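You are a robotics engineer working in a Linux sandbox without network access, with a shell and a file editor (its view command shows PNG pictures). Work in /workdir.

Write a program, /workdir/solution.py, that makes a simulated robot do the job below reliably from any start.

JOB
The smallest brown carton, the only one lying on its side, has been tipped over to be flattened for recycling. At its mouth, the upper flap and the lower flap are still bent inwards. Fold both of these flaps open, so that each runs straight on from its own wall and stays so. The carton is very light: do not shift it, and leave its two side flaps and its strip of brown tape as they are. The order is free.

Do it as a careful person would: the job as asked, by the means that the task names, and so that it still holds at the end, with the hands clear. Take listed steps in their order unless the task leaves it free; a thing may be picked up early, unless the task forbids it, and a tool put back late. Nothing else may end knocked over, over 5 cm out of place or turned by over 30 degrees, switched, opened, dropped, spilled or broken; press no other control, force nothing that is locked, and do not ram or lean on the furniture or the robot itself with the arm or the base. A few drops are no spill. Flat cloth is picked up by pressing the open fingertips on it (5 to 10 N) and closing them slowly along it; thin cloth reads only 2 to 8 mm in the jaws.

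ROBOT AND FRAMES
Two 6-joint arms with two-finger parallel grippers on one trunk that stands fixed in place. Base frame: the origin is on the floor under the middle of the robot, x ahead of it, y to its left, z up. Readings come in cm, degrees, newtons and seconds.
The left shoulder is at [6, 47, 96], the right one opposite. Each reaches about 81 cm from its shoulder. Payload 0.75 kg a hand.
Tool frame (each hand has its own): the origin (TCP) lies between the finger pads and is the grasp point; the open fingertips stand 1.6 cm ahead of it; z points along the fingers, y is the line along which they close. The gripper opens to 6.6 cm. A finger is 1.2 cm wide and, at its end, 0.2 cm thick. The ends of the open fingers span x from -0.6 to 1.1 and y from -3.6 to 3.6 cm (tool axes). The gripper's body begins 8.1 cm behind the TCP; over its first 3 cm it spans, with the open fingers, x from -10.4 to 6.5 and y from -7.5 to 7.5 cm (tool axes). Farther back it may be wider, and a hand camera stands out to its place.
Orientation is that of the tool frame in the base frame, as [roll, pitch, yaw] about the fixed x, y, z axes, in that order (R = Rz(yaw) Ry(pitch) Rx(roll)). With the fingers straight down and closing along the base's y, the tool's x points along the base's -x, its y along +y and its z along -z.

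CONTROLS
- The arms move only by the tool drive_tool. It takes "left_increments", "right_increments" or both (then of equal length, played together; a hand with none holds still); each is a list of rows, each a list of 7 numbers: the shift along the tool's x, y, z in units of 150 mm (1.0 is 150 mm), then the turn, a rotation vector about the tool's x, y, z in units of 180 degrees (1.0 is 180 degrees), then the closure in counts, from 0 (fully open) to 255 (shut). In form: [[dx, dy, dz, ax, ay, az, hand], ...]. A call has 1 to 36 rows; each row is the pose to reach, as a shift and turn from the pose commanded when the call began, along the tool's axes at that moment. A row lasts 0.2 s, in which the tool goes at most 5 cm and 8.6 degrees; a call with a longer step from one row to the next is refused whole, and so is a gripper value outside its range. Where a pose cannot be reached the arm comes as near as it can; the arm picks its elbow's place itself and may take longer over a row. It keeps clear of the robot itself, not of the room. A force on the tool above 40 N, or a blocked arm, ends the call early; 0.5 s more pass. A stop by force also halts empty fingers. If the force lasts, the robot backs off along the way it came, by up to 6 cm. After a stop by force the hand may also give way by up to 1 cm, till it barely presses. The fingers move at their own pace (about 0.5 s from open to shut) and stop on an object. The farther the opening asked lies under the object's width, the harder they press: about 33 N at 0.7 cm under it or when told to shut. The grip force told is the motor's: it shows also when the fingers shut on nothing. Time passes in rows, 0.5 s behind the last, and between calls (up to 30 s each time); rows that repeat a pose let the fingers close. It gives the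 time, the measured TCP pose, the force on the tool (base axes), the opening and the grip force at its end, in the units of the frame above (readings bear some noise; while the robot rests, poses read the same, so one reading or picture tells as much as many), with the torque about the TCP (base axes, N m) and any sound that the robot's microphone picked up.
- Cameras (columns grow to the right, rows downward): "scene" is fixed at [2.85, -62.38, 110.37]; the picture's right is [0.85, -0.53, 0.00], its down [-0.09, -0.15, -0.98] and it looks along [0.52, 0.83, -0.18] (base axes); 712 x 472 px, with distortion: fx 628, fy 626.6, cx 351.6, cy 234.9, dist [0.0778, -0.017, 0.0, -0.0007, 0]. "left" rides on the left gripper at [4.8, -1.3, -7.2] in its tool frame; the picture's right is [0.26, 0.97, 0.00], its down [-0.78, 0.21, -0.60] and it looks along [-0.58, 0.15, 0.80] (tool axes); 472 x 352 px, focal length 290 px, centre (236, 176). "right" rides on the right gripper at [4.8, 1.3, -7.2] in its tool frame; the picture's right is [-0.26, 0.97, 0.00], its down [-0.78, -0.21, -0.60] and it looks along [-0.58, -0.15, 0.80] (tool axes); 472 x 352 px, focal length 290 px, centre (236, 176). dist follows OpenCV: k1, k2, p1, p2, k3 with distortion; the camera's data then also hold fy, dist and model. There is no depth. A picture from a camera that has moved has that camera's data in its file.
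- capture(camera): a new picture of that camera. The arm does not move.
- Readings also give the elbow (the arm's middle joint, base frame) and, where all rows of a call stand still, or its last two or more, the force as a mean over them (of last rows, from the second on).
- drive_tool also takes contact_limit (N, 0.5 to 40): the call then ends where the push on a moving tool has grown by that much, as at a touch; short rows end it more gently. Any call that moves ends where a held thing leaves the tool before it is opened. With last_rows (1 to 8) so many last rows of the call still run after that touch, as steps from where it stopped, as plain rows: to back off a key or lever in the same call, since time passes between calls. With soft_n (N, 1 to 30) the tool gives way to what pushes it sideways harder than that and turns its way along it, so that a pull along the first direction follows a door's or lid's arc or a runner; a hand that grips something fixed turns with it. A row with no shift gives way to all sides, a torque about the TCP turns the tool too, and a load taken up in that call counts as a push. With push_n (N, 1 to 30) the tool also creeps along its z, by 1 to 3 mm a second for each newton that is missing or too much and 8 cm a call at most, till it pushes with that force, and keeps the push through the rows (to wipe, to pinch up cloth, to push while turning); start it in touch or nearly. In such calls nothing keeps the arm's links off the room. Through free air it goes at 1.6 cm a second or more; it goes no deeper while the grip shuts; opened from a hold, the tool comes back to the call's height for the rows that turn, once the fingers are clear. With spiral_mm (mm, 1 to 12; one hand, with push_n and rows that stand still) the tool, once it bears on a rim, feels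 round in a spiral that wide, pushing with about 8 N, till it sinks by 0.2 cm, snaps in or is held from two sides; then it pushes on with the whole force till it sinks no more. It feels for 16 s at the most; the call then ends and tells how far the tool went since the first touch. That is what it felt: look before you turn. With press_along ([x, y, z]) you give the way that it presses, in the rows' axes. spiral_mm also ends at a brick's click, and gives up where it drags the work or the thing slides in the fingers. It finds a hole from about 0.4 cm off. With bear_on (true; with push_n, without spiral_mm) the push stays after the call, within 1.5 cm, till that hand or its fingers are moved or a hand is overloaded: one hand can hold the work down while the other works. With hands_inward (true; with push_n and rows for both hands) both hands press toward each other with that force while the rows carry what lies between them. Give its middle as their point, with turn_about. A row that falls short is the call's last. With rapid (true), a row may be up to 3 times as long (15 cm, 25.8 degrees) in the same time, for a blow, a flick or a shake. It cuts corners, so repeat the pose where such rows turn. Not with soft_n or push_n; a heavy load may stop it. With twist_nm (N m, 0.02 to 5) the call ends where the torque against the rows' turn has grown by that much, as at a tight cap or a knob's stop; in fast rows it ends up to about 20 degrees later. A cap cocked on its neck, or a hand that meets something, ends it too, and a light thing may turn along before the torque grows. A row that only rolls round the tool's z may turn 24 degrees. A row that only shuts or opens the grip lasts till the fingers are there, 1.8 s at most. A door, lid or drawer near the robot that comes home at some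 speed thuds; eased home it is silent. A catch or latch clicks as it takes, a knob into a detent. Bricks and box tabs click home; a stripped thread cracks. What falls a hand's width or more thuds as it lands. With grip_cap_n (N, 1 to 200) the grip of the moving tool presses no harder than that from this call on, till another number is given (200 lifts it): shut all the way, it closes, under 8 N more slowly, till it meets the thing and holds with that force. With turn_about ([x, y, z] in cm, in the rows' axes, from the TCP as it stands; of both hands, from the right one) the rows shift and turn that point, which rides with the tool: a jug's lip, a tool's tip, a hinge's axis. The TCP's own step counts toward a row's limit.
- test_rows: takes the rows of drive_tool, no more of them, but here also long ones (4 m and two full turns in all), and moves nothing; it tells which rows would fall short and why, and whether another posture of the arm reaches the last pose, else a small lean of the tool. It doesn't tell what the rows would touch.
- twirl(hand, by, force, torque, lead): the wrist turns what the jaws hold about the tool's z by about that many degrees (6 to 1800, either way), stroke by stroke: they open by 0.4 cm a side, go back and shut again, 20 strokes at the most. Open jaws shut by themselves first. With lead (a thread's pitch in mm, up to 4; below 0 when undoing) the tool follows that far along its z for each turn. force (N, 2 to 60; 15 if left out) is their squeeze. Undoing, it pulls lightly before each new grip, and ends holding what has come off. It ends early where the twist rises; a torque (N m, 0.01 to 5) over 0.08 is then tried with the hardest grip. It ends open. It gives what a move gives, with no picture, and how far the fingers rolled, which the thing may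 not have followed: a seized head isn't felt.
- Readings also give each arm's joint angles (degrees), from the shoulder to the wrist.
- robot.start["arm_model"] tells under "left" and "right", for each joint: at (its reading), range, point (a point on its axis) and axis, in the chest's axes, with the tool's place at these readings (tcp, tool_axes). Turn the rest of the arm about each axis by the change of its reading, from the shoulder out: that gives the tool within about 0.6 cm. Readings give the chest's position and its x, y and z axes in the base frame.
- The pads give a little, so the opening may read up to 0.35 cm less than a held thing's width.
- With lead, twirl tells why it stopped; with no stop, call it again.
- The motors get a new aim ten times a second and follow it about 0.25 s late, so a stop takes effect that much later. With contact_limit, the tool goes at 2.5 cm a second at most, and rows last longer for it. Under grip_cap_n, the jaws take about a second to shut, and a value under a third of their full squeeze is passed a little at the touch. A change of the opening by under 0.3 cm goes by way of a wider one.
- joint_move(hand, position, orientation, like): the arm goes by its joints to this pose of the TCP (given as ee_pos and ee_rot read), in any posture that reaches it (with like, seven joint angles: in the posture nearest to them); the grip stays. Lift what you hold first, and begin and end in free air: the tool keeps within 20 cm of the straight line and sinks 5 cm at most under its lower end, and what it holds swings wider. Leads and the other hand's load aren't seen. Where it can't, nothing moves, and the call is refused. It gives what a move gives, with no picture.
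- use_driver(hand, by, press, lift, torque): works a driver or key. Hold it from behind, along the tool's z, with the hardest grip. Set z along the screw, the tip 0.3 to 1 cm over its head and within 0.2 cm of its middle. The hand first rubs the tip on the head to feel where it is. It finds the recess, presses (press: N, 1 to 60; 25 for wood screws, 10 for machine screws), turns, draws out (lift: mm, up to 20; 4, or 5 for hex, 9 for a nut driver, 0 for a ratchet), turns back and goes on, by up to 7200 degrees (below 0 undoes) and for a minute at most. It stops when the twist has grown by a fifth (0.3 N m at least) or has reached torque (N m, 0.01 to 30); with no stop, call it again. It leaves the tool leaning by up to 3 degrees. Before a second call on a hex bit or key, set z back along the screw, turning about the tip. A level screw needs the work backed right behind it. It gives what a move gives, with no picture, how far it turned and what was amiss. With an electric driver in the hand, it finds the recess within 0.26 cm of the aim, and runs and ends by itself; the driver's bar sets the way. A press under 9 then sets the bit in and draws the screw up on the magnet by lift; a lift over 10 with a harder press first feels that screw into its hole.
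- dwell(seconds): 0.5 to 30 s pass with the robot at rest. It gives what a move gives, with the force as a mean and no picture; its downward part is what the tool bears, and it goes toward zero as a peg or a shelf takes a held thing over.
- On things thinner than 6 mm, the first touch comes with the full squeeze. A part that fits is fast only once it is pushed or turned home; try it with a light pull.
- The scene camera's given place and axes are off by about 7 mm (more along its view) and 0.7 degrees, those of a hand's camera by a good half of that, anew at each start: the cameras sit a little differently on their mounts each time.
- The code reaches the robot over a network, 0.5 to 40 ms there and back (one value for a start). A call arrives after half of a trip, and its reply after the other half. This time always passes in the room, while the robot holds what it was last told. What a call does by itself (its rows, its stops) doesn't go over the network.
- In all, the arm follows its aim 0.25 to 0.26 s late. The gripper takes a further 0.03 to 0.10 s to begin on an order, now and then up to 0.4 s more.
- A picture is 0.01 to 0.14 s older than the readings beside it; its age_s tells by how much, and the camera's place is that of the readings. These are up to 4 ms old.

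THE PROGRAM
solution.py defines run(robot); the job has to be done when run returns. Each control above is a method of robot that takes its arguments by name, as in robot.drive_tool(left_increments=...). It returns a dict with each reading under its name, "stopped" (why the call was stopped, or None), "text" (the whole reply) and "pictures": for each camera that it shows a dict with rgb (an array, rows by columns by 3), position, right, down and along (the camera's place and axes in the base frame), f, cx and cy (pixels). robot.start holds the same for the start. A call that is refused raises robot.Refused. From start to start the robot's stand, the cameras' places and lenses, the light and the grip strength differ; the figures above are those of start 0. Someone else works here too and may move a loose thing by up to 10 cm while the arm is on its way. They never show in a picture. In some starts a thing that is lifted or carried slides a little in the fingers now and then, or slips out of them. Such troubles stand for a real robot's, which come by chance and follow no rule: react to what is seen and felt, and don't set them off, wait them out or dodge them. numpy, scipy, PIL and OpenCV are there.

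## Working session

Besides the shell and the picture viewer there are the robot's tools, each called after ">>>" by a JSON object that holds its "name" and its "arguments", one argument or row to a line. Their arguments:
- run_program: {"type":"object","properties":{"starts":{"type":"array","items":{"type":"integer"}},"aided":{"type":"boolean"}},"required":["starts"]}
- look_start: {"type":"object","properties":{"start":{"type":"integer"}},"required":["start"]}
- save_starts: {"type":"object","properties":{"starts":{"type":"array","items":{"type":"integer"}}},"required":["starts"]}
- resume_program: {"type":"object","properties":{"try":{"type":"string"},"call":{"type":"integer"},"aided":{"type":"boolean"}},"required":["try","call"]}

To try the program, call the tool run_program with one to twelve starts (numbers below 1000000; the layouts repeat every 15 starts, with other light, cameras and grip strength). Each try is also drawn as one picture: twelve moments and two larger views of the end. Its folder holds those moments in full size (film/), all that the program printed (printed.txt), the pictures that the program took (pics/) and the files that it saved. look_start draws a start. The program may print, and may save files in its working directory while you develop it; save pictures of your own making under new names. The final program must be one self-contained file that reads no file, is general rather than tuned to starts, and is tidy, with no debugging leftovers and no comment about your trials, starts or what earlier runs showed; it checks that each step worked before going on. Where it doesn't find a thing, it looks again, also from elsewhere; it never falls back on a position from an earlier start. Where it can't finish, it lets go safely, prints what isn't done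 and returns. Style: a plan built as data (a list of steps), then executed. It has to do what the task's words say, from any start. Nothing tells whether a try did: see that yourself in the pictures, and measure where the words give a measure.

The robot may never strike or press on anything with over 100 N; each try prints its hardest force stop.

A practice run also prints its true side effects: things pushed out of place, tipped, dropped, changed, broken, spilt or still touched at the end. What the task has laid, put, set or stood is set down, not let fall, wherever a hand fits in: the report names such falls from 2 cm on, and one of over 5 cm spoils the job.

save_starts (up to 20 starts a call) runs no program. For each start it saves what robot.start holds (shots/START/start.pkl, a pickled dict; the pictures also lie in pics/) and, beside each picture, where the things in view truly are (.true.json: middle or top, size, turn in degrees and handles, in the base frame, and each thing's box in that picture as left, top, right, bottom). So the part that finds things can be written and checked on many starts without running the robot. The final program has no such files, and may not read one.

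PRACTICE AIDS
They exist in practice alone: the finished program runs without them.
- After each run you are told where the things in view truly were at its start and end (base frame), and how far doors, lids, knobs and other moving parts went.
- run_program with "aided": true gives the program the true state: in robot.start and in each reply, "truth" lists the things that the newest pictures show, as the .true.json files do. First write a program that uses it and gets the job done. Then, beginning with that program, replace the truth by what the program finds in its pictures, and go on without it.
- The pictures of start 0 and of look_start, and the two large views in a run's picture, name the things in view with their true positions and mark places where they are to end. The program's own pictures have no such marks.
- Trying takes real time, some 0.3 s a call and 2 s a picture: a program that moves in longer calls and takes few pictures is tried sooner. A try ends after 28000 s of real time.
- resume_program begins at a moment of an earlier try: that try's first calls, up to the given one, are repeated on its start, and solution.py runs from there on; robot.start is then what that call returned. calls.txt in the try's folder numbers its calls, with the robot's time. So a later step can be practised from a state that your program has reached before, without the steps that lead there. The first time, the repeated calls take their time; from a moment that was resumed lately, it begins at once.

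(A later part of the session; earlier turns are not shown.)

View /workdir/pics/m.png

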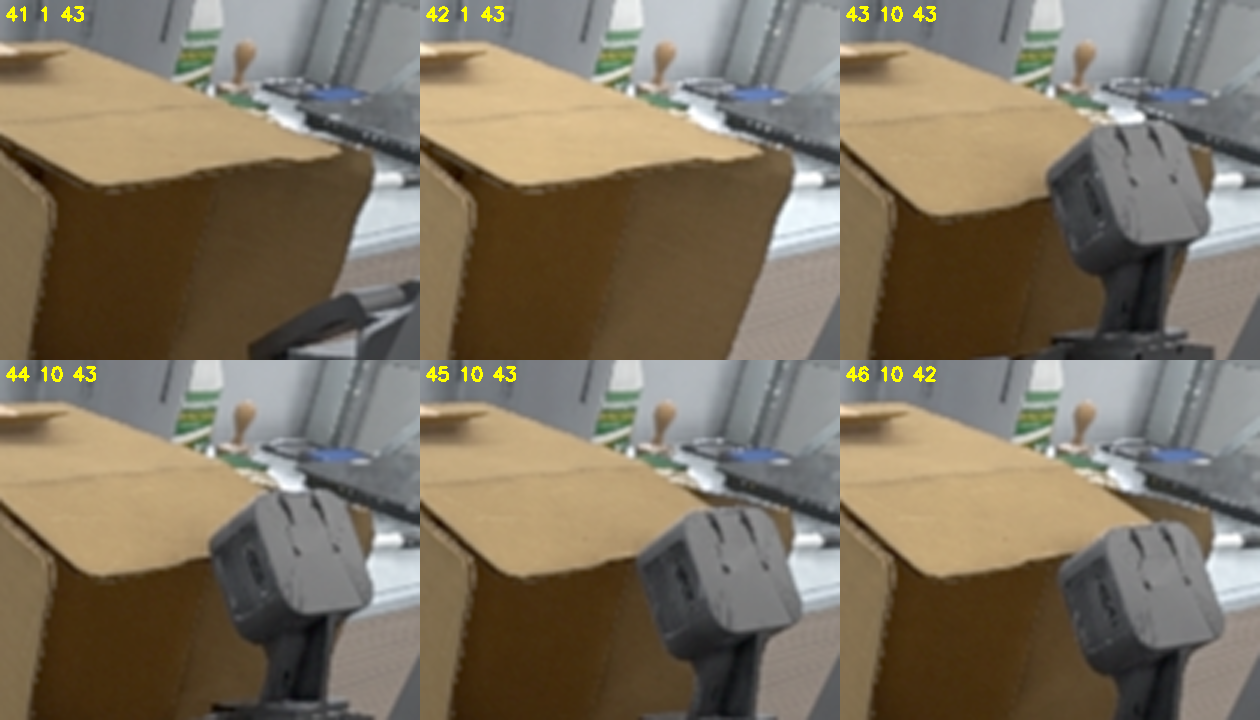

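```bash
cd /workdir && wc dev/main.py && sed -n 1,330p dev/main.py
```

```text
  679  3945 31967 dev/main.py
"""Folds open the upper and the lower flap of the small carton that lies on its side.

An edge model of the carton is fitted to the pictures of both hand cameras. One hand's shut fingers
then lead each flap along its arc in short steps, while the other hand's camera watches flap and carton.
Lengths are in cm and angles in degrees.
"""
import copy
import itertools
from dataclasses import dataclass, replace
from typing import Callable

import cv2
import numpy as np
from scipy.spatial.transform import Rotation

# The carton's frame: origin in the middle of the lower flap's crease, x into the mouth, z up.
DEPTH, HALF_WIDTH, HEIGHT, FLAP = 13.1, 6.95, 20.0, 6.8
FLAP_HALF_WIDTH = 6.6
SIDE_CREASE, SIDE_INSET = -0.2, 0.5
MIDDLE = np.array([0, 0, HEIGHT / 2])
UPPER, LOWER, LEFT, RIGHT = range(4)  # flaps; 0 degrees is straight on, more is bent inwards
HALF_SHUT = (50, 50, -10, -10)  # the flap angles from which a search begins
SWING = {UPPER: (-45, 80), LOWER: (-2, 80), LEFT: (-45, 45), RIGHT: (-45, 45)}
OPEN_RANGE = {UPPER: (-8, 5), LOWER: (-8, 9)}
UPPER_REST = -2  # where the upper flap is to come to rest: it sags a little afterwards
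FIRST_OVERBEND, MORE_OVERBEND = -20, 14

GOOD_FIT, GOOD_FLAP = 0.62, 0.3  # how well the edges of the carton and of one flap have to show
OPEN, SHUT = 0, 255
MOST_ROWS, ROW_UNITS = 36, np.repeat([15, 180], 3)

# Where to look for the carton: hand, place of its camera and the point looked at (base frame).
SURVEYS = [
    [("left", (23, 24, 104), (52, 0, 82)), ("right", (23, -26, 104), (52, 0, 82))],
    [("left", (25, 32, 104), (54, 18, 82)), ("right", (25, -32, 104), (54, -18, 82))],
    [("left", (32, 20, 106), (66, 0, 82)), ("right", (32, -20, 106), (66, 0, 82))],
    [("left", (20, 30, 108), (46, 0, 80)), ("right", (16, -4, 108), (50, 0, 80))],
]
# Places of the cameras around the carton, and the pixel on which each holds it, clear of the fingers.
EYE = {"left": (-26, 27, 30), "right": (-27, -25, 30)}
CLEAR_PIXEL = {"left": (205, 222), "right": (267, 222)}
RIGHT_ARM_UP_TO = 2.0  # a carton farther to the left than this is worked by the left arm
STAND_OFF, STAND_OFF_DIP = -11.5, 22  # where the fingers wait before the mouth

# Parts of a hand as cross-sections (x range, y range, z) in its tool frame.
FINGER = [((-0.9, 1.4), (-0.4, 0.6), 2.0), ((-2.6, 3.0), (-0.4, 3.0), -4.5)]
SHUT_HAND = [
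    [((-1.3, 1.8), (-0.9, 0.9), 2.3), ((-3.5, 3.8), (-3.6, 3.6), -4.5), ((-3.5, 3.8), (-3.6, 3.6), -8)],
    [((-4, 7), (-6.5, 6.5), -7.5), ((-4, 5), (-6.5, 6.5), -20)],
    [((-13, -3), (-3.2, 3.2), -9), ((-13, -3), (-3.2, 3.2), -17)],
]


class Trouble(Exception):
    """A step cannot go on as it began."""


# ---------------------------------------------------------------- geometry

def sin(deg):
    return np.sin(np.radians(deg))


def cos(deg):
    return np.cos(np.radians(deg))


def turn(axes, deg):
    return Rotation.from_euler(axes, deg, degrees=True).as_matrix()


def unit(v):
    return v / np.linalg.norm(v, axis=-1, keepdims=True)


def bearing(v):
    return np.degrees(np.arctan2(v[1], v[0]))


def aim(dip, yaw):
    """The tool's axes with the fingers dipping so far below level and the camera under them."""
    return turn("yz", [dip - 90, yaw]) @ np.diag([-1.0, 1.0, -1.0])


def offset(start, pose):
    """The shift and the rotation vector from one pose to another, along the axes of the first."""
    twist = Rotation.from_matrix(start[1].T @ pose[1]).as_rotvec(degrees=True)
    return np.concatenate([start[1].T @ (pose[0] - start[0]), twist])


def between(start, pose, stride):
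    """Even steps from one pose to another, none longer than the stride or than 8 degrees."""
    shift, twist = pose[0] - start[0], offset(start, pose)[3:]
    count = int(max(np.linalg.norm(shift) / stride, np.linalg.norm(twist) / 8)) + 1
    return [(start[0] + share * shift, start[1] @ Rotation.from_rotvec(share * twist, degrees=True).as_matrix())
            for share in np.arange(1, count + 1) / count]


def solid(sections):
    return np.array([[x, y, z] for xs, ys, z in sections for x in xs for y in ys])


@dataclass
class Place:
    """Where the carton lies in the base frame."""
    origin: np.ndarray
    yaw: float

    def to_base(self, points):
        return self.origin + np.asarray(points) @ turn("z", self.yaw).T

    def to_carton(self, points):
        return (points - self.origin) @ turn("z", self.yaw)


# ---------------------------------------------------------------- the carton's edges

def flap_corners(flap, angle):
    """Corners in the order crease, free edge, free edge, crease."""
    if flap in (UPPER, LOWER):
        z, inwards = (HEIGHT, -1) if flap == UPPER else (0, 1)
        a, b = np.array([[0, FLAP_HALF_WIDTH, z], [0, -FLAP_HALF_WIDTH, z]])
        out = FLAP * np.array([-cos(angle), 0, inwards * sin(angle)])
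    else:
        side = 1 if flap == LEFT else -1
        a, b = np.array([[SIDE_CREASE, side * HALF_WIDTH, z] for z in (SIDE_INSET, HEIGHT - SIDE_INSET)])
        out = FLAP * np.array([-cos(angle), -side * sin(angle), 0])
    return np.array([a, a + out, b + out, b])


def flap_edge(flap, angle):
    """The middle of a flap's free edge."""
    return flap_corners(flap, angle)[1:3].mean(0)


def wall_corners():
    mouth = np.array([[0, y * HALF_WIDTH, z * HEIGHT] for y, z in ((1, 0), (1, 1), (-1, 1), (-1, 0))])
    back = mouth + [DEPTH, 0, 0]
    walls = [[mouth[i - 1], back[i - 1], back[i], mouth[i]] for i in range(4)] + [back]
    edges = [(mouth[i], back[i]) for i in range(4)] + [(back[i - 1], back[i]) for i in range(4)]
    return np.array(walls), np.array(edges + [(mouth[1], mouth[2])])


WALLS, WALL_EDGES = wall_corners()


def edge_points(edges, spacing):
    points, ways = [], []
    for a, b in edges:
        length = np.linalg.norm(b - a)
        at = np.linspace(0.7, length - 0.7, int(length / spacing + 0.51))
        points.append(a + np.outer(at, (b - a) / length))
        ways.append(np.tile((b - a) / length, (len(at), 1)))
    return np.vstack(points), np.vstack(ways)


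def flap_points(flap, angle, spacing):
    corners = flap_corners(flap, angle)
    return edge_points(zip(corners, corners[1:]), spacing)


def outline(angles, spacing):
    """Points on all edges of the carton, the edges' directions there and the part of each point."""
    parts = [flap_points(flap, angle, spacing) for flap, angle in enumerate(angles)]
    parts.append(edge_points(WALL_EDGES, spacing))
    return (np.vstack([p for p, _ in parts]), np.vstack([w for _, w in parts]),
            np.repeat(np.arange(len(parts)), [len(p) for p, _ in parts]))


def unhidden(points, eye, angles):
    """Which points no panel of the carton hides from the eye."""
    panels = np.concatenate([WALLS, [flap_corners(f, a) for f, a in enumerate(angles)]])
    origin, u, v = panels[:, 0], panels[:, 1] - panels[:, 0], panels[:, 3] - panels[:, 0]
    normal, ray = np.cross(u, v), unit(eye - points)
    start = points[:, None] - origin
    far = -(start * normal).sum(2) / (ray @ normal.T + 1e-9)
    hit = start + far[..., None] * ray[:, None]
    s, t = (hit * u).sum(2) / (u * u).sum(1), (hit * v).sum(2) / (v * v).sum(1)
    return ~((far > 0.3) & (abs(s - 0.5) < 0.52) & (abs(t - 0.5) < 0.52)).any(1)


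# ---------------------------------------------------------------- seeing

@dataclass
class Fit:
    """The carton in a camera's frame, its four flap angles and how well its edges show (0 to 1)."""
    rot: np.ndarray
    shift: np.ndarray
    angles: np.ndarray
    quality: float = 0.0

    @property
    def eye(self):
        return -self.rot.T @ self.shift

    def to_camera(self, points):
        return points @ self.rot.T + self.shift

    def with_angle(self, flap, angle):
        return replace(self, angles=np.where(np.arange(4) == flap, angle, self.angles))

    def nudged(self, step):
        return Fit(self.rot @ Rotation.from_rotvec(step[3:6], degrees=True).as_matrix(),
                   self.shift + self.rot @ step[:3], self.angles + step[6:])

    def swung(self, ray, onto):
        """The same fit with the camera turned so that what lay on one ray lies on the other."""
        swing = Rotation.align_vectors([onto], [ray])[0].as_matrix()
        return Fit(swing @ self.rot, swing @ self.shift, self.angles)


class Picture:
    """A picture as brightness and brownness gradients, to which the carton's edges are fitted."""

    def __init__(self, shot, covered):
        self.f, self.centre = shot["f"], np.array([shot["cx"], shot["cy"]])
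        self.axes = np.array([shot["right"], shot["down"], shot["along"]]).T
        rgb = shot["rgb"].astype(np.float32)
        floor = 0.1 * float(rgb.mean())
        light = np.log(cv2.GaussianBlur(rgb.mean(2), (0, 0), 0.8) + floor)
        soft = cv2.GaussianBlur(rgb, (0, 0), 1.1) + floor
        self.brown = np.log((soft[..., 0] + soft[..., 1]) / (2 * soft[..., 2]))
        self.slopes = np.dstack([cv2.Sobel(layer, cv2.CV_32F, dx, 1 - dx) / 8
                                 for layer in (light, 1.5 * self.brown) for dx in (1, 0)])
        self.free = np.zeros(light.shape, np.float32)
        self.free[3:-3, 3:-3] = 1
        for hull in covered:
            cv2.fillConvexPoly(self.free, cv2.convexHull(self.pixels(hull).astype(np.int32)), 0)

    def pixels(self, points):
        return self.centre + self.f * points[..., :2] / np.maximum(points[..., 2:], 0.5)

    def project(self, fit, points):
        return self.pixels(fit.to_camera(points))

    @staticmethod
    def sample(layer, px):
        at = px.reshape(len(px), -1, 2).astype(np.float32)
        return cv2.remap(layer, at, None, cv2.INTER_LINEAR).reshape(px.shape[:-1] + layer.shape[2:])

    @staticmethod
    def strength(slopes, normal):
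        nx, ny = normal[..., :1], normal[..., 1:]
        across = np.linalg.norm(slopes[..., 0::2] * nx + slopes[..., 1::2] * ny, axis=-1)
        along = np.linalg.norm(slopes[..., 0::2] * ny - slopes[..., 1::2] * nx, axis=-1)
        edge = np.maximum(across - 1.5 * along, 0)
        return edge / (edge + 0.03)

    def profiles(self, fit, points, ways, offsets):
        """Pixels and normals of edge points, whether they show, and the edge strength across each."""
        px = self.project(fit, points)
        tangent = unit(self.project(fit, points + 0.1 * ways) - px + 1e-9)
        normal = tangent[:, ::-1] * [1, -1]
        seen = unhidden(points, fit.eye, fit.angles) & (self.sample(self.free, px) > 0.99)
        at = px[:, None] + offsets[:, None] * normal[:, None]
        slopes = np.mean([self.sample(self.slopes, at + k * tangent[:, None]) for k in (-2, 0, 2)], 0)
        return px, normal, seen, self.strength(slopes, normal[:, None]) * self.sample(self.free, at)

    def quality(self, fit):
        points, ways, _ = outline(fit.angles, 0.8)
        _, _, seen, strength = self.profiles(fit, points, ways, np.arange(-1.0, 1.1))
        return strength[seen].max(1).sum() / max(seen.sum(), 0.3 * len(points))

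    def refine(self, fit, reaches=(12, 9, 6, 4, 3, 3), flaps=(UPPER, LOWER, LEFT, RIGHT)):
        """Pulls the model's edges onto the nearest strong edges, searching ever less far."""
        loose = np.eye(10)[[*range(6), *(6 + flap for flap in flaps)]]
        damping = np.diag(loose @ np.repeat([1.0, 0.5, 0.05], [3, 3, 4]))
        for reach in reaches:
            points, ways, _ = outline(fit.angles, 0.8)
            offsets = np.arange(-reach, reach + 0.1, 0.5)
            px, normal, seen, strength = self.profiles(fit, points, ways, offsets)
            strength *= 1 - 0.3 * (offsets / reach) ** 2
            miss, trust = offsets[strength.argmax(1)], seen * strength.max(1) ** 2
            moved = [fit.nudged(0.01 * step) for step in loose]
            slope = np.array([((self.project(m, outline(m.angles, 0.8)[0] if step[6:].any() else points) - px)
                               * normal).sum(1) / 0.01 for m, step in zip(moved, loose)]).T
            step = np.zeros(len(loose))
            for scale in (1.0, 0.5, 0.3, 0.3):
                weight = trust / (1 + ((miss - slope @ step) / (scale * reach + 0.6)) ** 2) ** 2
                step = np.linalg.solve(slope.T * weight @ slope + damping, slope.T @ (weight * miss))
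            fit = fit.nudged(step @ loose)
        return replace(fit, quality=self.quality(fit))

    def flap_angle(self, fit, flap, low, high, before=None):
        """The angle at which the flap's edges show best, and how well; edges already there before don't count."""
        choices, scores = np.arange(low, high + 0.1), []
        views = [self] if before is None else [self, self.minus(before)]
        for angle in choices:
            trial = fit.with_angle(flap, angle)
            found = [view.profiles(trial, *flap_points(flap, angle, 0.5), np.arange(-1.0, 1.1)) for view in views]
            seen, strength = found[0][2], np.min([f[3] for f in found], 0)
            scores.append(strength[seen].mean(1).sum() / (seen.sum() + 5))
        scores = np.convolve(np.pad(scores, 1, "edge"), [0.25, 0.5, 0.25], "valid")
        return choices[scores.argmax()], scores.max()

    def minus(self, other):
        change = copy.copy(self)
        change.slopes = self.slopes - other.slopes
        return change

    def guesses(self, angles, count):
        """Slides the outline of a level carton over the picture, at many distances and headings."""
        stride, bins, margin = 4, 12, 100
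        maps = []
        for k in range(bins):
            normal = np.array([cos(360 * k / bins / 2), sin(360 * k / bins / 2)], np.float32)
            edge = cv2.GaussianBlur(self.strength(self.slopes, normal) ** 2 * self.free, (0, 0), 1.5)
            edge = cv2.GaussianBlur(cv2.dilate(edge, np.ones((7, 7))), (0, 0), 2)
            maps.append((edge - 0.7 * cv2.GaussianBlur(edge, (0, 0), 12))[::stride, ::stride])
        usual = np.percentile(self.brown[self.free > 0], 30)
        maps.append((np.clip((self.brown - usual) / 0.4, 0, 1) * self.free)[::stride, ::stride])
        maps = np.pad(maps, ((0, 0), (margin, margin), (margin, margin)))
        slides = np.mgrid[-10:11, -10:11].reshape(2, -1).T
        points, ways, _ = outline(angles, 2.0)
        inner = MIDDLE + 0.7 * (points[::3] - MIDDLE)
        found = []
        for across, down, far, heading in itertools.product(
                (-120, -40, 40, 120), (-80, 0, 80), np.geomspace(30, 60, 11), range(-30, 31, 10)):
            rot, ray = self.axes.T @ turn("z", heading), unit(np.array([across, down, self.f]))
            fit = Fit(rot, far * ray - rot @ MIDDLE, np.array(angles, float))
            seen = unhidden(points, fit.eye, angles)
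            px = self.project(fit, points[seen])
            way = self.project(fit, points[seen] + 0.1 * ways[seen]) - px
            layer = np.rint(np.arctan2(-way[:, 0], way[:, 1]) / np.pi * bins).astype(int) % bins
            score = 0
            for spots, layers, weight in ((px, layer, 1.0), (self.project(fit, inner), bins, 0.25)):
                at = np.rint(spots / stride).astype(int) + margin + slides[:, None]
                score = score + weight * maps[layers, at[..., 1], at[..., 0]].mean(1)
            found.append((score.max(), fit, ray, [across, down] + stride * slides[score.argmax()]))
        found.sort(key=lambda item: -item[0])
```

```bash
cd /workdir && sed -n 330,900p dev/main.py
```

```text
        found.sort(key=lambda item: -item[0])
        return [fit.swung(ray, np.append(px, self.f)) for _, fit, ray, px in found[:count]]

    def search(self, angles):
        """The best fit of the carton anywhere in the picture, or None."""
        fits = sorted(filter(self.plausible, map(self.refine, self.guesses(angles, 30))), key=lambda fit: -fit.quality)
        good = [fit for fit in map(self.polish, fits[:3]) if self.plausible(fit) and fit.quality >= GOOD_FIT]
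        return max(good, key=lambda fit: fit.quality, default=None)

    def plausible(self, fit):
        """Whether a fit has the carton level and within an arm's length."""
        return (self.axes @ fit.rot)[2, 2] > cos(13) and 25 < np.linalg.norm(fit.eye - MIDDLE) < 62

    def polish(self, fit):
        """Tries each flap over its whole swing, in case the fit has settled on a wrong edge."""
        for flap, swing in SWING.items():
            trial = self.refine(fit.with_angle(flap, self.flap_angle(fit, flap, *swing)[0]), (6, 4, 3, 3))
            fit = max(fit, trial, key=lambda each: each.quality)
        return fit


@dataclass
class Sighting:
    """One view: the TCP as read, the TCP as seen in the carton's frame, and the carton's yaw and flaps."""
    read: np.ndarray
    seen: np.ndarray
    yaw: float
    angles: np.ndarray


def place_from(sightings):
    """The carton's place and the worst disagreement. The hands' positions count for more than their turns."""
    read, seen = np.array([s.read for s in sightings]), np.array([s.seen for s in sightings])
    flat = np.array([1, 1j, 0])
    by_position = np.vdot((seen - seen.mean(0)) @ flat, (read - read.mean(0)) @ flat)
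    by_turn = sum(cos(s.yaw) + 1j * sin(s.yaw) for s in sightings)
    yaw = np.angle(by_position + 60 * by_turn, deg=True)
    origins = read - seen @ turn("z", yaw).T
    return Place(origins.mean(0), yaw), np.linalg.norm(origins - origins.mean(0), axis=1).max()


# ---------------------------------------------------------------- the robot

class Hand:
    """One arm with its camera. It keeps the commanded pose, from which the rows of a move count."""

    def __init__(self, robot, side):
        self.robot, self.side, self.grip = robot, side, OPEN
        self.read(robot.start)
        self.commanded = self.position, self.axes
        shot = robot.start["pictures"][side]
        self.eye_offset = self.axes.T @ (shot["position"] - self.position)
        self.eye_axes = self.axes.T @ np.array([shot["right"], shot["down"], shot["along"]]).T
        column, row = CLEAR_PIXEL[side]
        self.gaze = self.eye_axes @ unit(np.array([column - shot["cx"], row - shot["cy"], shot["f"]]))

    def read(self, reply):
        self.position = np.array(reply[self.side + "_ee_pos"], float)
        self.axes = turn("xyz", reply[self.side + "_ee_rot"])
        self.width = reply[self.side + "_width"]

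    @property
    def lag(self):
        return self.commanded[0] - self.position

    def move(self, poses, stride=3.0):
        """Commands straight ways through the poses (position, axes)."""
        path = [self.commanded]
        for pose in poses:
            path += between(path[-1], pose, stride)
        for first in range(1, len(path), MOST_ROWS):
            stretch = path[first:first + MOST_ROWS]
            rows = [[*map(float, offset(self.commanded, pose) / ROW_UNITS), self.grip] for pose in stretch]
            reply = self.robot.drive_tool(**{self.side + "_increments": rows})
            self.read(reply)
            self.commanded = stretch[-1]
            if reply["stopped"] or any("out of reach" in key for key in reply):
                self.commanded = self.position, self.axes
                raise Trouble(f"the {self.side} hand fell short ({reply['stopped'] or 'out of reach'})")

    def reach(self, position, axes):
        """Moves to a pose, commanding as far beyond it as the soft arm now trails."""
        self.move([(position + self.lag, self.commanded[1] @ self.axes.T @ axes)], 0.5)

    def look_at(self, eye, target):
        """Opens the fingers and takes the camera to a place from which it faces a target."""
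        way = unit(np.subtract(target, eye))
        dip = min(np.arange(0, 120, 0.5), key=lambda each: abs((aim(each, 0) @ self.gaze)[2] - way[2]))
        axes = aim(dip, bearing(way) - bearing(aim(dip, 0) @ self.gaze))
        self.grip = OPEN
        self.move([(eye - axes @ self.eye_offset, axes)])
        self.read(self.robot.dwell(seconds=0.5))

    def picture(self, covered=()):
        finger = solid(FINGER) + [0, self.width / 2, 0]
        own = [(finger * [1, side, 1] - self.eye_offset) @ self.eye_axes for side in (1, -1)]
        return Picture(self.robot.capture(camera=self.side)["pictures"][self.side], [*own, *covered])

    def sighting(self, fit):
        carton_to_tool = self.eye_axes @ fit.rot
        return Sighting(self.position, fit.eye - carton_to_tool.T @ self.eye_offset,
                        bearing(self.axes @ carton_to_tool[:, 0]), fit.angles)


# ---------------------------------------------------------------- the job

@dataclass(frozen=True)
class Stroke:
    """A way of leading a flap with the shut fingers."""
    flap: int
    sense: int  # -1 opens the flap, 1 bends it inwards
    pad: tuple  # the spot on the fingers (tool frame) on which the flap's edge rides
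    dips: tuple  # two flap angles and the fingers' dip at each, so that the tips stay off the flap's face
    steepest: float  # the fingers come up to the edge at most this far from the vertical
    most_lag: float  # if the hand trails its command by more, something is in its way

    def tangent(self, angle):
        return unit(flap_edge(self.flap, angle + self.sense) - flap_edge(self.flap, angle - self.sense))


LIFT_UPPER = Stroke(UPPER, -1, (-1.5, 0, -1.3), ((-36, 30), (26, -5)), 25, 3.6)
EASE_UPPER = Stroke(UPPER, 1, (1.5, 0, -0.4), ((-30, 10), (25, 5)), 25, 1.8)
LAY_LOWER = Stroke(LOWER, -1, (1.7, 0, -0.7), ((0, 45), (34, 22)), 45, 1.8)


class Job:
    """What is known of the carton, and the actions and checks of which the plan is made."""

    def __init__(self, robot):
        self.robot = robot
        self.hands = {side: Hand(robot, side) for side in ("left", "right")}
        self.watcher, self.worker = self.hands.values()
        self.surveys = itertools.cycle(SURVEYS)
        self.place = None  # the carton in the base frame
        self.anchor = None  # the watcher's fit at the time when the place was measured
        self.fit = None  # the watcher's newest fit
        self.angles = np.array(HALF_SHUT, float)
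        self.goals = {LIFT_UPPER: FIRST_OVERBEND, EASE_UPPER: 0}
        self.way_out = []  # the poses that take the fingers off the carton
        self.inspected = False

    def is_found(self):
        return self.place is not None

    def is_measured(self):
        return self.anchor is not None

    def is_open(self, flap):
        low, high = OPEN_RANGE[flap]
        return low <= self.angles[flap] <= high

    def is_inspected(self):
        return self.inspected

    def find(self):
        """Looks over the bench from one pair of places after another."""
        for survey in itertools.islice(self.surveys, len(SURVEYS)):
            for side, eye, target in survey:
                self.hands[side].look_at(eye, target)
            found = [(fit, hand) for hand in self.hands.values() if (fit := hand.picture().search(self.angles))]
            if found:
                fit, hand = max(found, key=lambda each: each[0].quality)
                self.place, _ = place_from([hand.sighting(fit)])
                return
        raise Trouble("the carton is not in sight")

    def view(self, hand, place):
        """Fits the carton as a camera sees it from its place, or else from a little aside."""
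        for aside in ((0, 0, 0), (-3, -3, 3), (-3, 3, -2)):
            hand.look_at(place.to_base(np.add(EYE[hand.side], aside)), place.to_base(MIDDLE))
            if fit := hand.picture().search(self.angles):
                return fit
        raise Trouble("the carton is out of sight")

    def measure(self):
        """Fixes the carton's place from both sides, and leaves one camera watching it."""
        expected, self.place = self.place, None
        fits = {hand: self.view(hand, expected) for hand in self.hands.values()}
        place, disagreement = place_from([hand.sighting(fit) for hand, fit in fits.items()])
        if disagreement > 1.8:
            raise Trouble("the two views of the carton disagree")
        self.place = place
        left, right = self.hands.values()
        self.watcher, self.worker = (left, right) if place.origin[1] < RIGHT_ARM_UP_TO else (right, left)
        if np.linalg.norm(fits[self.watcher].eye - EYE[self.watcher.side]) > 8:
            raise Trouble("the cameras stand badly for where the carton lies now")
        self.anchor = self.fit = fits[self.watcher]
        self.angles = self.fit.angles

    def watch(self, leeway):
        """A new picture by the watcher; makes sure that the carton still lies where it was measured."""
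        parts = [self.place.to_carton(self.worker.position + solid(part) @ self.worker.axes.T) for part in SHUT_HAND]
        picture = self.watcher.picture([self.anchor.to_camera(part) for part in parts])
        fits = [picture.refine(replace(fit, angles=self.angles), (6, 4, 3), ()) for fit in (self.anchor, self.fit)]
        self.fit = max(fits, key=lambda fit: fit.quality)
        strayed = (self.fit.to_camera(MIDDLE) - self.anchor.to_camera(MIDDLE)) * [1, 1, 0.6]  # depth is less sure
        if np.linalg.norm(strayed) > leeway or self.fit.quality < 0.75 * self.anchor.quality:
            raise Trouble("the carton is no longer seen where it was measured")
        return picture

    def follow(self, flap, low, high, before=None):
        """The flap's present angle, which has to lie between two bounds."""
        angle, strength = self.watch(2.0).flap_angle(self.fit, flap, low, high, before)
        if strength < GOOD_FLAP:
            raise Trouble("the flap is lost from sight")
        self.angles = self.fit.with_angle(flap, angle).angles
        return angle

    def pad(self, stroke):
        """Where the stroke's spot on the fingers is, in the carton's middle plane."""
        return self.place.to_carton(self.worker.position + self.worker.axes @ stroke.pad) * [1, 0, 1]

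    def pose(self, stroke, point):
        """The tool's pose with that spot at a point, and the fingers slanted to suit the flap."""
        axes = aim(np.interp(self.angles[stroke.flap], *stroke.dips), self.place.yaw)
        return self.place.to_base(point) - axes @ stroke.pad, axes

    def stand_off(self, height):
        return self.place.to_base((STAND_OFF, 0, max(height, HEIGHT / 2))), aim(STAND_OFF_DIP, self.place.yaw)

    def go_in(self, stroke, point):
        """Shuts the fingers before the mouth, checks on the carton and goes in. Gives the picture from before."""
        self.inspected = False
        self.worker.grip = SHUT
        from_above = stroke.tangent(0)[2] < 0
        self.worker.move([self.stand_off(point[2] + (5 if from_above else -1.5))], 2.0)
        before = self.watch(1.2)
        self.way_out = [self.worker.commanded]
        self.worker.move([self.pose(stroke, point)], 1.0)
        return before

    def back_along_arc(self, stroke):
        """The way off a flap. It gives room to the edge as that springs back, which else shoves the carton."""
        angle = self.angles[stroke.flap]
        arc = np.array([flap_edge(stroke.flap, angle - stroke.sense * back) for back in range(0, 50, 7)])
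        arc -= arc[0].copy()
        arc[:, 0] = np.minimum.accumulate(arc[:, 0]) - 0.4
        points = self.place.to_carton(self.worker.position) + arc
        return [(self.place.to_base(point), self.worker.axes) for point in points] + [self.stand_off(points[-1, 2])]

    def let_go(self):
        way, self.way_out = self.way_out, []
        self.worker.move(way, 1.2)

    def back_out(self):
        """After a trouble the fingers come off the carton, and it has to be measured anew."""
        self.anchor, self.inspected = None, False
        self.let_go()

    def lead(self, stroke, goal):
        """Leads a flap along its arc to an angle and lets it go along the same arc. Gives how far it got."""
        flap, sense, hand = stroke.flap, stroke.sense, self.worker
        angle = rest = farthest = self.angles[flap]
        edge, onto_edge = flap_edge(flap, rest), stroke.tangent(min(rest, stroke.steepest))
        before = self.go_in(stroke, edge - 1.9 * onto_edge)
        for _ in range(40):
            pad, touching = self.pad(stroke), sense * (farthest - rest) > 3.5
            if touching:
                way = stroke.tangent(angle)
                target = pad + np.clip(np.radians(abs(goal - angle)) * 5, 0.3, 0.8) * way
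            else:
                way = onto_edge
                target = edge + ((pad - edge) @ way + 0.6) * way
            hand.reach(*self.pose(stroke, target))
            self.way_out = self.back_along_arc(stroke)
            on_bench = flap == LOWER and angle < 10 and pad[2] < 2 and (self.pad(stroke) - pad) @ way < 0.08
            if on_bench or hand.lag[2] * np.sign(way[2]) > stroke.most_lag:
                break
            if flap == UPPER:
                angle = self.follow(flap, angle - 25, angle + 45)
            elif touching:  # the bench's own edges lie close behind the lower flap
                angle = self.follow(flap, max(angle - 25, -2), angle + 5, before)
            else:
                angle = self.follow(flap, angle - 14, angle + 5)
            farthest = max(farthest, angle, key=lambda each: sense * each)
            if (self.pad(stroke) - flap_edge(flap, angle)) @ way > 2.8 or sense * (farthest - angle) > 7:
                self.way_out = [self.stand_off(self.place.to_carton(hand.position)[2])]
                raise Trouble("the flap is not on the fingers")
            if sense * (goal - angle) < 2:
                break
        self.let_go()
        self.follow(flap, *SWING[flap])
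        return farthest

    def fold_upper(self):
        """Bends the flap past straight, and learns from its springing back how far to go next time."""
        stroke = LIFT_UPPER if self.angles[UPPER] > UPPER_REST else EASE_UPPER
        farthest = self.lead(stroke, self.goals[stroke])
        self.goals[stroke] = farthest + np.clip(UPPER_REST - self.angles[UPPER], -MORE_OVERBEND, MORE_OVERBEND)

    def fold_lower(self):
        """Lays the flap down on the bench."""
        self.lead(LAY_LOWER, 0.5)

    def inspect(self):
        """Takes the fingers well clear, lets the card settle and looks at the flaps once more."""
        self.worker.look_at(self.place.to_base(EYE["right"]), self.place.to_base(MIDDLE))
        self.robot.dwell(seconds=3)
        for flap in OPEN_RANGE:
            self.follow(flap, *SWING[flap])
        self.inspected = True


# ---------------------------------------------------------------- the plan

@dataclass(frozen=True)
class Step:
    name: str
    action: Callable
    check: Callable
    tries: int
    vital: bool = False  # the later steps cannot run without it


PLAN = [
    Step("find the carton", Job.find, Job.is_found, 4, vital=True),
    Step("measure where the carton lies", Job.measure, Job.is_measured, 8, vital=True),
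    Step("fold the upper flap open", Job.fold_upper, lambda job: job.is_open(UPPER), 7),
    Step("fold the lower flap open", Job.fold_lower, lambda job: job.is_open(LOWER), 4),
    Step("inspect the flaps with the hands clear", Job.inspect, Job.is_inspected, 6),
]


def attempt(job, name, action):
    """Runs an action and tells whether it came to its end."""
    try:
        action(job)
    except (Trouble, job.robot.Refused) as trouble:
        print(f"Could not {name}: {trouble}.")
        return False
    return True


def run(robot):
    """Always takes up the first step whose check fails, as long as that step has tries left."""
    job = Job(robot)
    tries = {step: step.tries for step in PLAN}
    while True:
        due = [step for step in PLAN if not step.check(job) and (tries[step] or step.vital)]
        if not due or not tries[due[0]]:
            break
        tries[due[0]] -= 1
        if not attempt(job, due[0].name, due[0].action):
            attempt(job, "back out", Job.back_out)
    undone = [step.name for step in PLAN if not step.check(job)]
    if undone:
        print("Not done: " + "; ".join(undone) + ".")
    else:
        print(f"Done: the upper flap is {job.angles[UPPER]:.0f} and the lower flap "
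              f"{job.angles[LOWER]:.0f} degrees off straight.")
```

```bash
cd /workdir && cat dev/wrap.py; echo ------; cat dev/inj.py; echo ------; cat dev/tr.py; echo -----; cat dev/crop.py; echo ----; cat dev/ed.py; ls; ls dev
```

```text
import pickle
np.set_printoptions(precision=2,suppress=True,linewidth=200)
_run=run
class Spy:
    def __init__(s,r): s.r=r; s.start=r.start; s.Refused=r.Refused; s.last=dict(r.start); s.log=[]; s.T={}; s.note(r.start)
    def note(s,x):
        s.last={**s.last,**x}
        s.T.update({t['name'].replace('small carton','').strip():t for t in x.get('truth',[])}); return x
    def drive_tool(s,**k): return s.note(s.r.drive_tool(**k))
    def dwell(s,**k): return s.note(s.r.dwell(**k))
    def capture(s,**k):
        x=s.note(s.r.capture(**k)); s.log.append({**s.last,'truth':list(s.T.values())}); return x
    def ang(s): return np.array([s.T.get('top %s flap'%k,{}).get('now',np.nan) for k in('back','front','left','right')])
    def piv(s,k='front'): return np.array(s.T.get('top %s flap'%k,{}).get('pivot',[np.nan]*3))
def run(robot):
    spy=Spy(robot); out=open('trace.txt','w'); S={'tip':0}
    def tr(*a): print(spy.last['time'],len(spy.log)-1,*a,file=out,flush=True)
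    def hook(cls,name,after):
        f=getattr(cls,name)
        def g(self,*a,**k):
            r=None
            try:
                r=f(self,*a,**k); return r
            finally: after(self,r,*a)
        setattr(cls,name,g); return g
    def sh():
        if 'U' not in S or np.isnan(S['U'][0]): S['U']=spy.piv('back')
        d=spy.piv('back')-S['U']; S['tip']=max(S['tip'],np.linalg.norm(d)); return d
    hook(Picture,'search',lambda s,r,*a:(sh(),tr('search q %.2f'%r.quality,'eye',r.eye,'dang',r.angles-spy.ang()) if r else tr('search none')))
    hook(Hand,'sighting',lambda s,r,*a:tr('sight',s.side,r.read-spy.piv()-turn('z',-1)@r.seen,'yaw %.1f'%r.yaw))
    hook(Picture,'flap_angle',lambda s,r,*a:S.update(q=r[1]))
    hook(Hand,'move',lambda s,r,*a:tr(s.side[0],(s.position-spy.piv()).round(1),'lag',s.lag.round(1),spy.ang()[:2],sh()))
    hook(Job,'follow',lambda s,r,*a:tr('    follow','UL'[a[0]],r and round(r),'true',spy.ang()[a[0]],'q %.2f %.2f'%(S['q'],s.fit.quality),s.anchor and '%.2f'%np.linalg.norm(s.fit.to_camera(MIDDLE)-s.anchor.to_camera(MIDDLE))))
    def staged(st):
        def act(job):
            S['tip']=0
            try: st.action(job)
            finally:
                m=(st.action.__name__,'t',spy.last['time'])
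                if st.vital: m+=(job.place and job.place.origin-spy.piv(),job.place and round(job.place.yaw,1))
                else: m+=('seen',job.angles[:2].round(),'true',spy.ang(),'shift',sh(),'tip %.1f'%S['tip'])
                tr(*m)
                if st.action.__name__!='find': print(*m)
        return replace(st,action=act)
    PLAN[:]=[staged(s) for s in PLAN]
    if 'inject' in globals(): inject(spy,hook)
    try: _run(spy)
    finally: pickle.dump(spy.log,open('log.pkl','wb'))
------
def inject(spy,hook):
    def let_go(self):
        way, self.trail = self.trail[::-1], []
        for i,p in enumerate(way):
            self.worker.move([p],1.2); spy.capture(camera='left')
    Job.let_go=let_go
    PLAN[2:]=[replace(PLAN[2],tries=1)]
------
import sys,re
d,a,b=sys.argv[1],float(sys.argv[2]),float(sys.argv[3]); o=[]
for l in open('runs/%s/trace.txt'%d):
    w=l.split()
    if not a<=float(w[0])<=b: continue
    if w[2]=='follow':
        if o: o[-1]+=' see '+w[4]
    else: o.append(re.sub(r' +',' ',l.strip()).replace('[ ','[').replace(' ]',']'))
print('\n'.join(o))
-----
from dv import *
d=sys.argv[1]; F={f[0]:f for f in frames('runs/'+d)}; ims=[]; c=None
for k in map(int,sys.argv[3:]):
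    i,h,s,r,(Rc,L,ang)=F[k]
    if c is None:
        pic=Picture(s,fingers(r,h,s)); f=truefit(pic,s,Rc,L,ang)
        c=pic.project(f,np.array([[-6,0,float(sys.argv[2])]]))[0]
    im=cv2.getRectSubPix(s['rgb'],(140,120),(float(c[0]),float(c[1])))
    im=np.clip((im/255.)**.7*255,0,255).astype(np.uint8)
    im=np.ascontiguousarray(cv2.resize(im,None,fx=3,fy=3,interpolation=cv2.INTER_CUBIC)[::-1,::-1])
    cv2.putText(im,'%d %.0f %.0f'%(k,*ang[:2]),(5,20),0,.6,(255,255,0),2); ims.append(im)
sheet(ims,3)
----
class Ed:
    def __init__(s,p): s.p=p; s.s=open(p).read()
    def sub(s,a,b):
        assert s.s.count(a)==1,(s.s.count(a),a)
        s.s=s.s.replace(a,b)
    def between(s,a,b,new):
        i=s.s.index(a); j=s.s.index(b,i) if b else len(s.s); s.s=s.s[:i]+new+s.s[j:]
    def save(s): open(s.p,'w').write(s.s)
dev
pics
runs
shots
solution.py
start0
tab.py
base.py
cal.py
cal2.py
crop.py
dv.py
e1.py
e2.py
e3.py
e4.py
e5.py
e6.py
e7.py
ed.py
inj.py
main.py
main_v1.py
main_v2.py
mont.py
t2.py
t3.py
t4.py
t5.py
tr.py
view.py
vis.py
wrap.py
```

```bash
cd /workdir && cp dev/main.py solution.py; ls runs; diff <(grep -n "LAY_LOWER\|1\.9 \*\|gap\|onto_edge" dev/main_v1.py) /dev/null; for r in runs/015_* ; do grep "^[0-9. ]* fold\|measure" $r/trace.txt | cut -c1-150; done
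```

```text
002_start5
003_start5
004_start5
005_start14
006_start2
007_start2
008_start2
009_start0
009_start1
009_start5
009_start7
010_start1
010_start7
011_start0
011_start1
011_start5
012_start0
012_start1
012_start5
013_start0
013_start1
013_start5
014_start5
015_start1
015_start5
015_start7
016_start3
016_start4
016_start6
016_start8
017_start3
017_start4
017_start6
017_start8
1,5d0
< 451:LAY_LOWER = Stroke(LOWER, -1, (1.7, 0, -1.2), ((0, 45), (30, 22)), 45, 1.8)
< 577:        edge, onto_edge = flap_edge(flap, rest), stroke.tangent(min(rest, stroke.steepest))
< 578:        before = self.go_in(stroke, edge - 1.5 * onto_edge)
< 585:                way = onto_edge
< 614:        self.lead(LAY_LOWER, 0.5)
15.3 3 measure t 15.3 [ 0.1  -0.43 -0.61] -2.1
45.7 25 fold_upper t 45.7 seen [11. 40.] true [ 11.2  43.1 -12.7 -19.6] shift [0.1 0.1 0. ] tip 0.6
67.0 43 fold_upper t 67.0 seen [-3. 40.] true [ -2.1  43.1 -12.7 -19.6] shift [0.1 0.1 0. ] tip 0.2
81.2 52 fold_lower t 81.2 seen [-3.  5.] true [ -0.9   6.7 -12.7 -19.6] shift [0.1 0.1 0. ] tip 0.1
15.7 3 measure t 15.7 [ 0.26  0.15 -0.89] -0.9
46.1 25 fold_upper t 46.1 seen [13. 41.] true [ 12.   43.1 -12.7 -19.6] shift [0.1 0.  0. ] tip 0.4
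67.7 43 fold_upper t 67.7 seen [-3. 41.] true [ -1.9  43.1 -12.7 -19.6] shift [ 0.1 -0.1  0. ] tip 0.2
82.8 53 fold_lower t 82.8 seen [-3.  4.] true [ -0.3   6.7 -12.7 -19.6] shift [ 0.1 -0.1  0. ] tip 0.1
15.1 3 measure t 15.1 [ 0.15 -0.19 -0.59] -0.7
44.7 25 fold_upper t 44.7 seen [12. 40.] true [ 12.3  43.1 -12.7 -19.6] shift [0.1 0.3 0. ] tip 0.8
65.8 43 fold_upper t 65.8 seen [-5. 40.] true [ -3.3  43.1 -12.7 -19.6] shift [0.1 0.3 0. ] tip 0.4
75.3 50 fold_lower t 75.3 seen [-5. 20.] true [ -2.4   0.2 -12.7 -19.6] shift [0.1 0.2 0. ] tip 0.4
85.8 52 measure t 85.8 [-0.07 -0.18 -0.25] -1.5
```

View /workdir/start0/pics/000_scene.png

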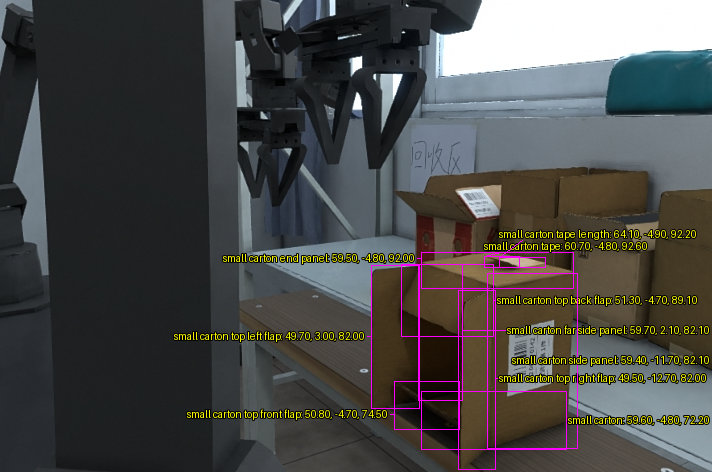

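```bash
cd /workdir && python3 dev/tr.py 015_start1 67 82; echo; python3 dev/tr.py 015_start7 65.8 76; for s in 3 4 6 8; do echo; grep "fold_\|measure" runs/017_start$s/trace.txt | cut -c1-140; done
```

```text
67.0 42 r [-11.1 -0.1 17.1] lag [-0.3 -0.1 0.] [-2.1 43.1] [0.1 0.1 0.] see -3
67.0 43 fold_upper t 67.0 seen [-3. 40.] true [-2.1 43.1 -12.7 -19.6] shift [0.1 0.1 0.] tip 0.2
67.0 43 r [-11.1 -0.1 17.1] lag [-0.3 -0.1 0.] [-2.1 43.1] [0.1 0.1 0.]
68.4 43 r [-11.3 -0.3 10.5] lag [-0.1 0.2 -0.5] [-2.1 43.1] [0.1 0.1 0.]
71.0 44 r [-2.5 -0.4 6.5] lag [0.1 -0. -0.5] [-2.1 43.1] [0.1 0.1 0.]
71.9 44 r [-2.4 -0.4 5.9] lag [-0. -0.1 -0.6] [-2.1 43.1] [0.1 0.1 0.] see 40
72.9 45 r [-2.6 -0.4 5.5] lag [-0.3 -0.1 -0.6] [-2. 38.7] [0.1 0.1 0.] see 37
73.8 46 r [-2.9 -0.2 5.3] lag [-0.4 -0.3 -0.7] [-1.8 36.7] [0.1 0.1 0.] see 35
74.8 47 r [-3.5 -0.4 4.6] lag [-0.4 -0.3 -0.7] [-1.7 29.5] [0.1 0.1 0.] see 28
75.7 48 r [-3.9 -0.5 3.9] lag [-0.3 -0.2 -0.8] [-1.5 23.5] [0.1 0.1 0.] see 24
76.7 49 r [-4.2 -0.6 3.] lag [-0.3 0. -0.6] [-1.4 14.9] [0.1 0.1 0.] see 14
77.7 50 r [-4.5 -0.4 2.2] lag [-0.2 0. -0.6] [-1.2 1.5] [0.1 0.1 0.] see 2
81.2 51 r [-11.2 -0.5 8.] lag [-0.2 0.4 1.4] [-0.9 6.7] [0.1 0.1 0.] see 5
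81.2 52 fold_lower t 81.2 seen [-3. 5.] true [-0.9 6.7 -12.7 -19.6] shift [0.1 0.1 0.] tip 0.1
81.2 52 r [-11.2 -0.5 8.] lag [-0.2 0.4 1.4] [-0.9 6.7] [0.1 0.1 0.]

65.8 42 r [-11. -0.2 17.1] lag [-0.4 -0.2 0.2] [-3.3 43.1] [0.1 0.3 0.] see -5
65.8 43 fold_upper t 65.8 seen [-5. 40.] true [-3.3 43.1 -12.7 -19.6] shift [0.1 0.3 0.] tip 0.4
65.8 43 r [-11. -0.2 17.1] lag [-0.4 -0.2 0.2] [-3.3 43.1] [0.1 0.3 0.]
67.1 43 r [-11.1 -0.8 10.2] lag [-0.2 0.4 -0.3] [-3.3 43.1] [0.1 0.3 0.]
69.7 44 r [-2.4 -0.5 6.3] lag [-0. 0.2 -0.4] [-3.3 43.1] [0.2 0.3 0.1]
70.6 44 r [-2.5 -0.5 5.7] lag [-0.2 0.3 -0.3] [-3.2 37.7] [0.1 0.2 0.] see 38
71.5 45 r [-3. -0.2 5.4] lag [-0.2 0.2 -0.3] [-3. 34.1] [0.1 0.2 0.] see 33
72.5 46 r [-3.3 -0.2 4.9] lag [-0.3 0. -0.6] [-2.9 29.8] [0.1 0.2 0.] see 29
73.4 47 r [-3.5 -0.2 4.5] lag [-0.5 -0.1 -0.9] [-2.7 26.2] [0.1 0.2 0.] see 25
74.4 48 r [-3.9 -0.5 3.7] lag [-0.4 -0. -0.9] [-2.6 19.2] [0.1 0.2 0.] see 20
75.3 49 r [-4.2 -0.6 2.6] lag [-0.4 0.3 -0.5] [-2.4 0.2] [0.1 0.2 0.] see None
75.3 50 fold_lower t 75.3 seen [-5. 20.] true [-2.4 0.2 -12.7 -19.6] shift [0.1 0.2 0.] tip 0.4

15.7 3 measure t 15.7 [-0.13 -0.25  0.08] -0.1
47.9 26 fold_upper t 47.9 seen [10. 42.] true [  8.9  43.1 -12.7 -19.6] shift [0.  0.2 0. ] tip 0.5
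69.9 44 fold_upper t 69.9 seen [-1. 42.] true [ -2.   43.1 -12.7 -19.6] shift [0.  0.3 0. ] tip 0.3
87.3 55 fold_lower t 87.3 seen [-1. 11.] true [  9.3   6.7 -12.  -20.2] shift [1. 0. 0.] tip 1.0
92.5 58 fold_lower t 92.5 seen [-1.  7.] true [  9.3   6.7 -12.  -20.2] shift [1. 0. 0.] tip 1.0
103.2 60 measure t 103.2 [ 0.   -0.1   0.34] -5.2
129.1 78 fold_upper t 129.1 seen [-1.  9.] true [ -3.2   8.1 -12.  -20.2] shift [1.1 0.1 0. ] tip 1.1

15.4 3 measure t 15.4 [-0.09 -0.12 -0.17] 0.0
46.5 26 fold_upper t 46.5 seen [13. 42.] true [ 12.3  43.1 -12.7 -19.6] shift [ 0.  -0.2  0. ] tip 0.4
67.9 44 fold_upper t 67.9 seen [-1. 42.] true [  0.8  43.1 -12.7 -19.6] shift [ 0.  -0.1  0. ] tip 0.2
80.3 54 fold_lower t 80.3 seen [-1.  4.] true [  3.5 -33.6 -12.4 -19.7] shift [ 2.4 -0.2  1.7] tip 2.9
90.8 56 measure t 90.8 [-0.   -0.05  0.23] 0.3
116.1 74 fold_upper t 116.1 seen [7. 3.] true [  6.5   1.  -12.4 -19.7] shift [-0.1 -0.2  0. ] tip 0.2
138.3 93 fold_upper t 138.3 seen [1. 3.] true [ -1.5   1.1 -12.4 -19.7] shift [-0.1 -0.2  0. ] tip 0.2

15.7 3 measure t 15.7 [-0.27 -0.51  0.01] -1.1
46.2 25 fold_upper t 46.2 seen [11. 41.] true [  9.3  43.1 -12.7 -19.6] shift [0.  0.1 0. ] tip 0.6
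67.4 43 fold_upper t 67.4 seen [ 8. 41.] true [  5.2  43.1 -12.7 -19.6] shift [0.  0.2 0. ] tip 0.2
90.5 63 fold_upper t 90.5 seen [-3. 41.] true [ -3.   43.  -12.7 -19.6] shift [0.2 0.1 0. ] tip 0.2
107.7 75 fold_lower t 107.7 seen [-3.  2.] true [ -2.1   2.9 -12.2 -19.9] shift [0.7 0.1 0. ] tip 0.7

15.7 3 measure t 15.7 [ 0.03  0.27 -0.16] -0.7
46.8 25 fold_upper t 46.8 seen [ 8. 41.] true [  7.4  43.1 -12.7 -19.6] shift [0.1 0.1 0. ] tip 0.4
67.1 41 fold_upper t 67.1 seen [ 4. 41.] true [  0.9  43.1 -12.7 -19.6] shift [0.1 0.  0. ] tip 0.2
84.0 52 fold_lower t 84.0 seen [4. 2.] true [ 15.5   6.7  -9.9 -22.3] shift [ 0.5 -0.2  0. ] tip 0.5
116.8 73 fold_upper t 116.8 seen [-3.  6.] true [ -4.1   8.3 -10.  -22.2] shift [ 0.5 -0.2  0. ] tip 0.6
```

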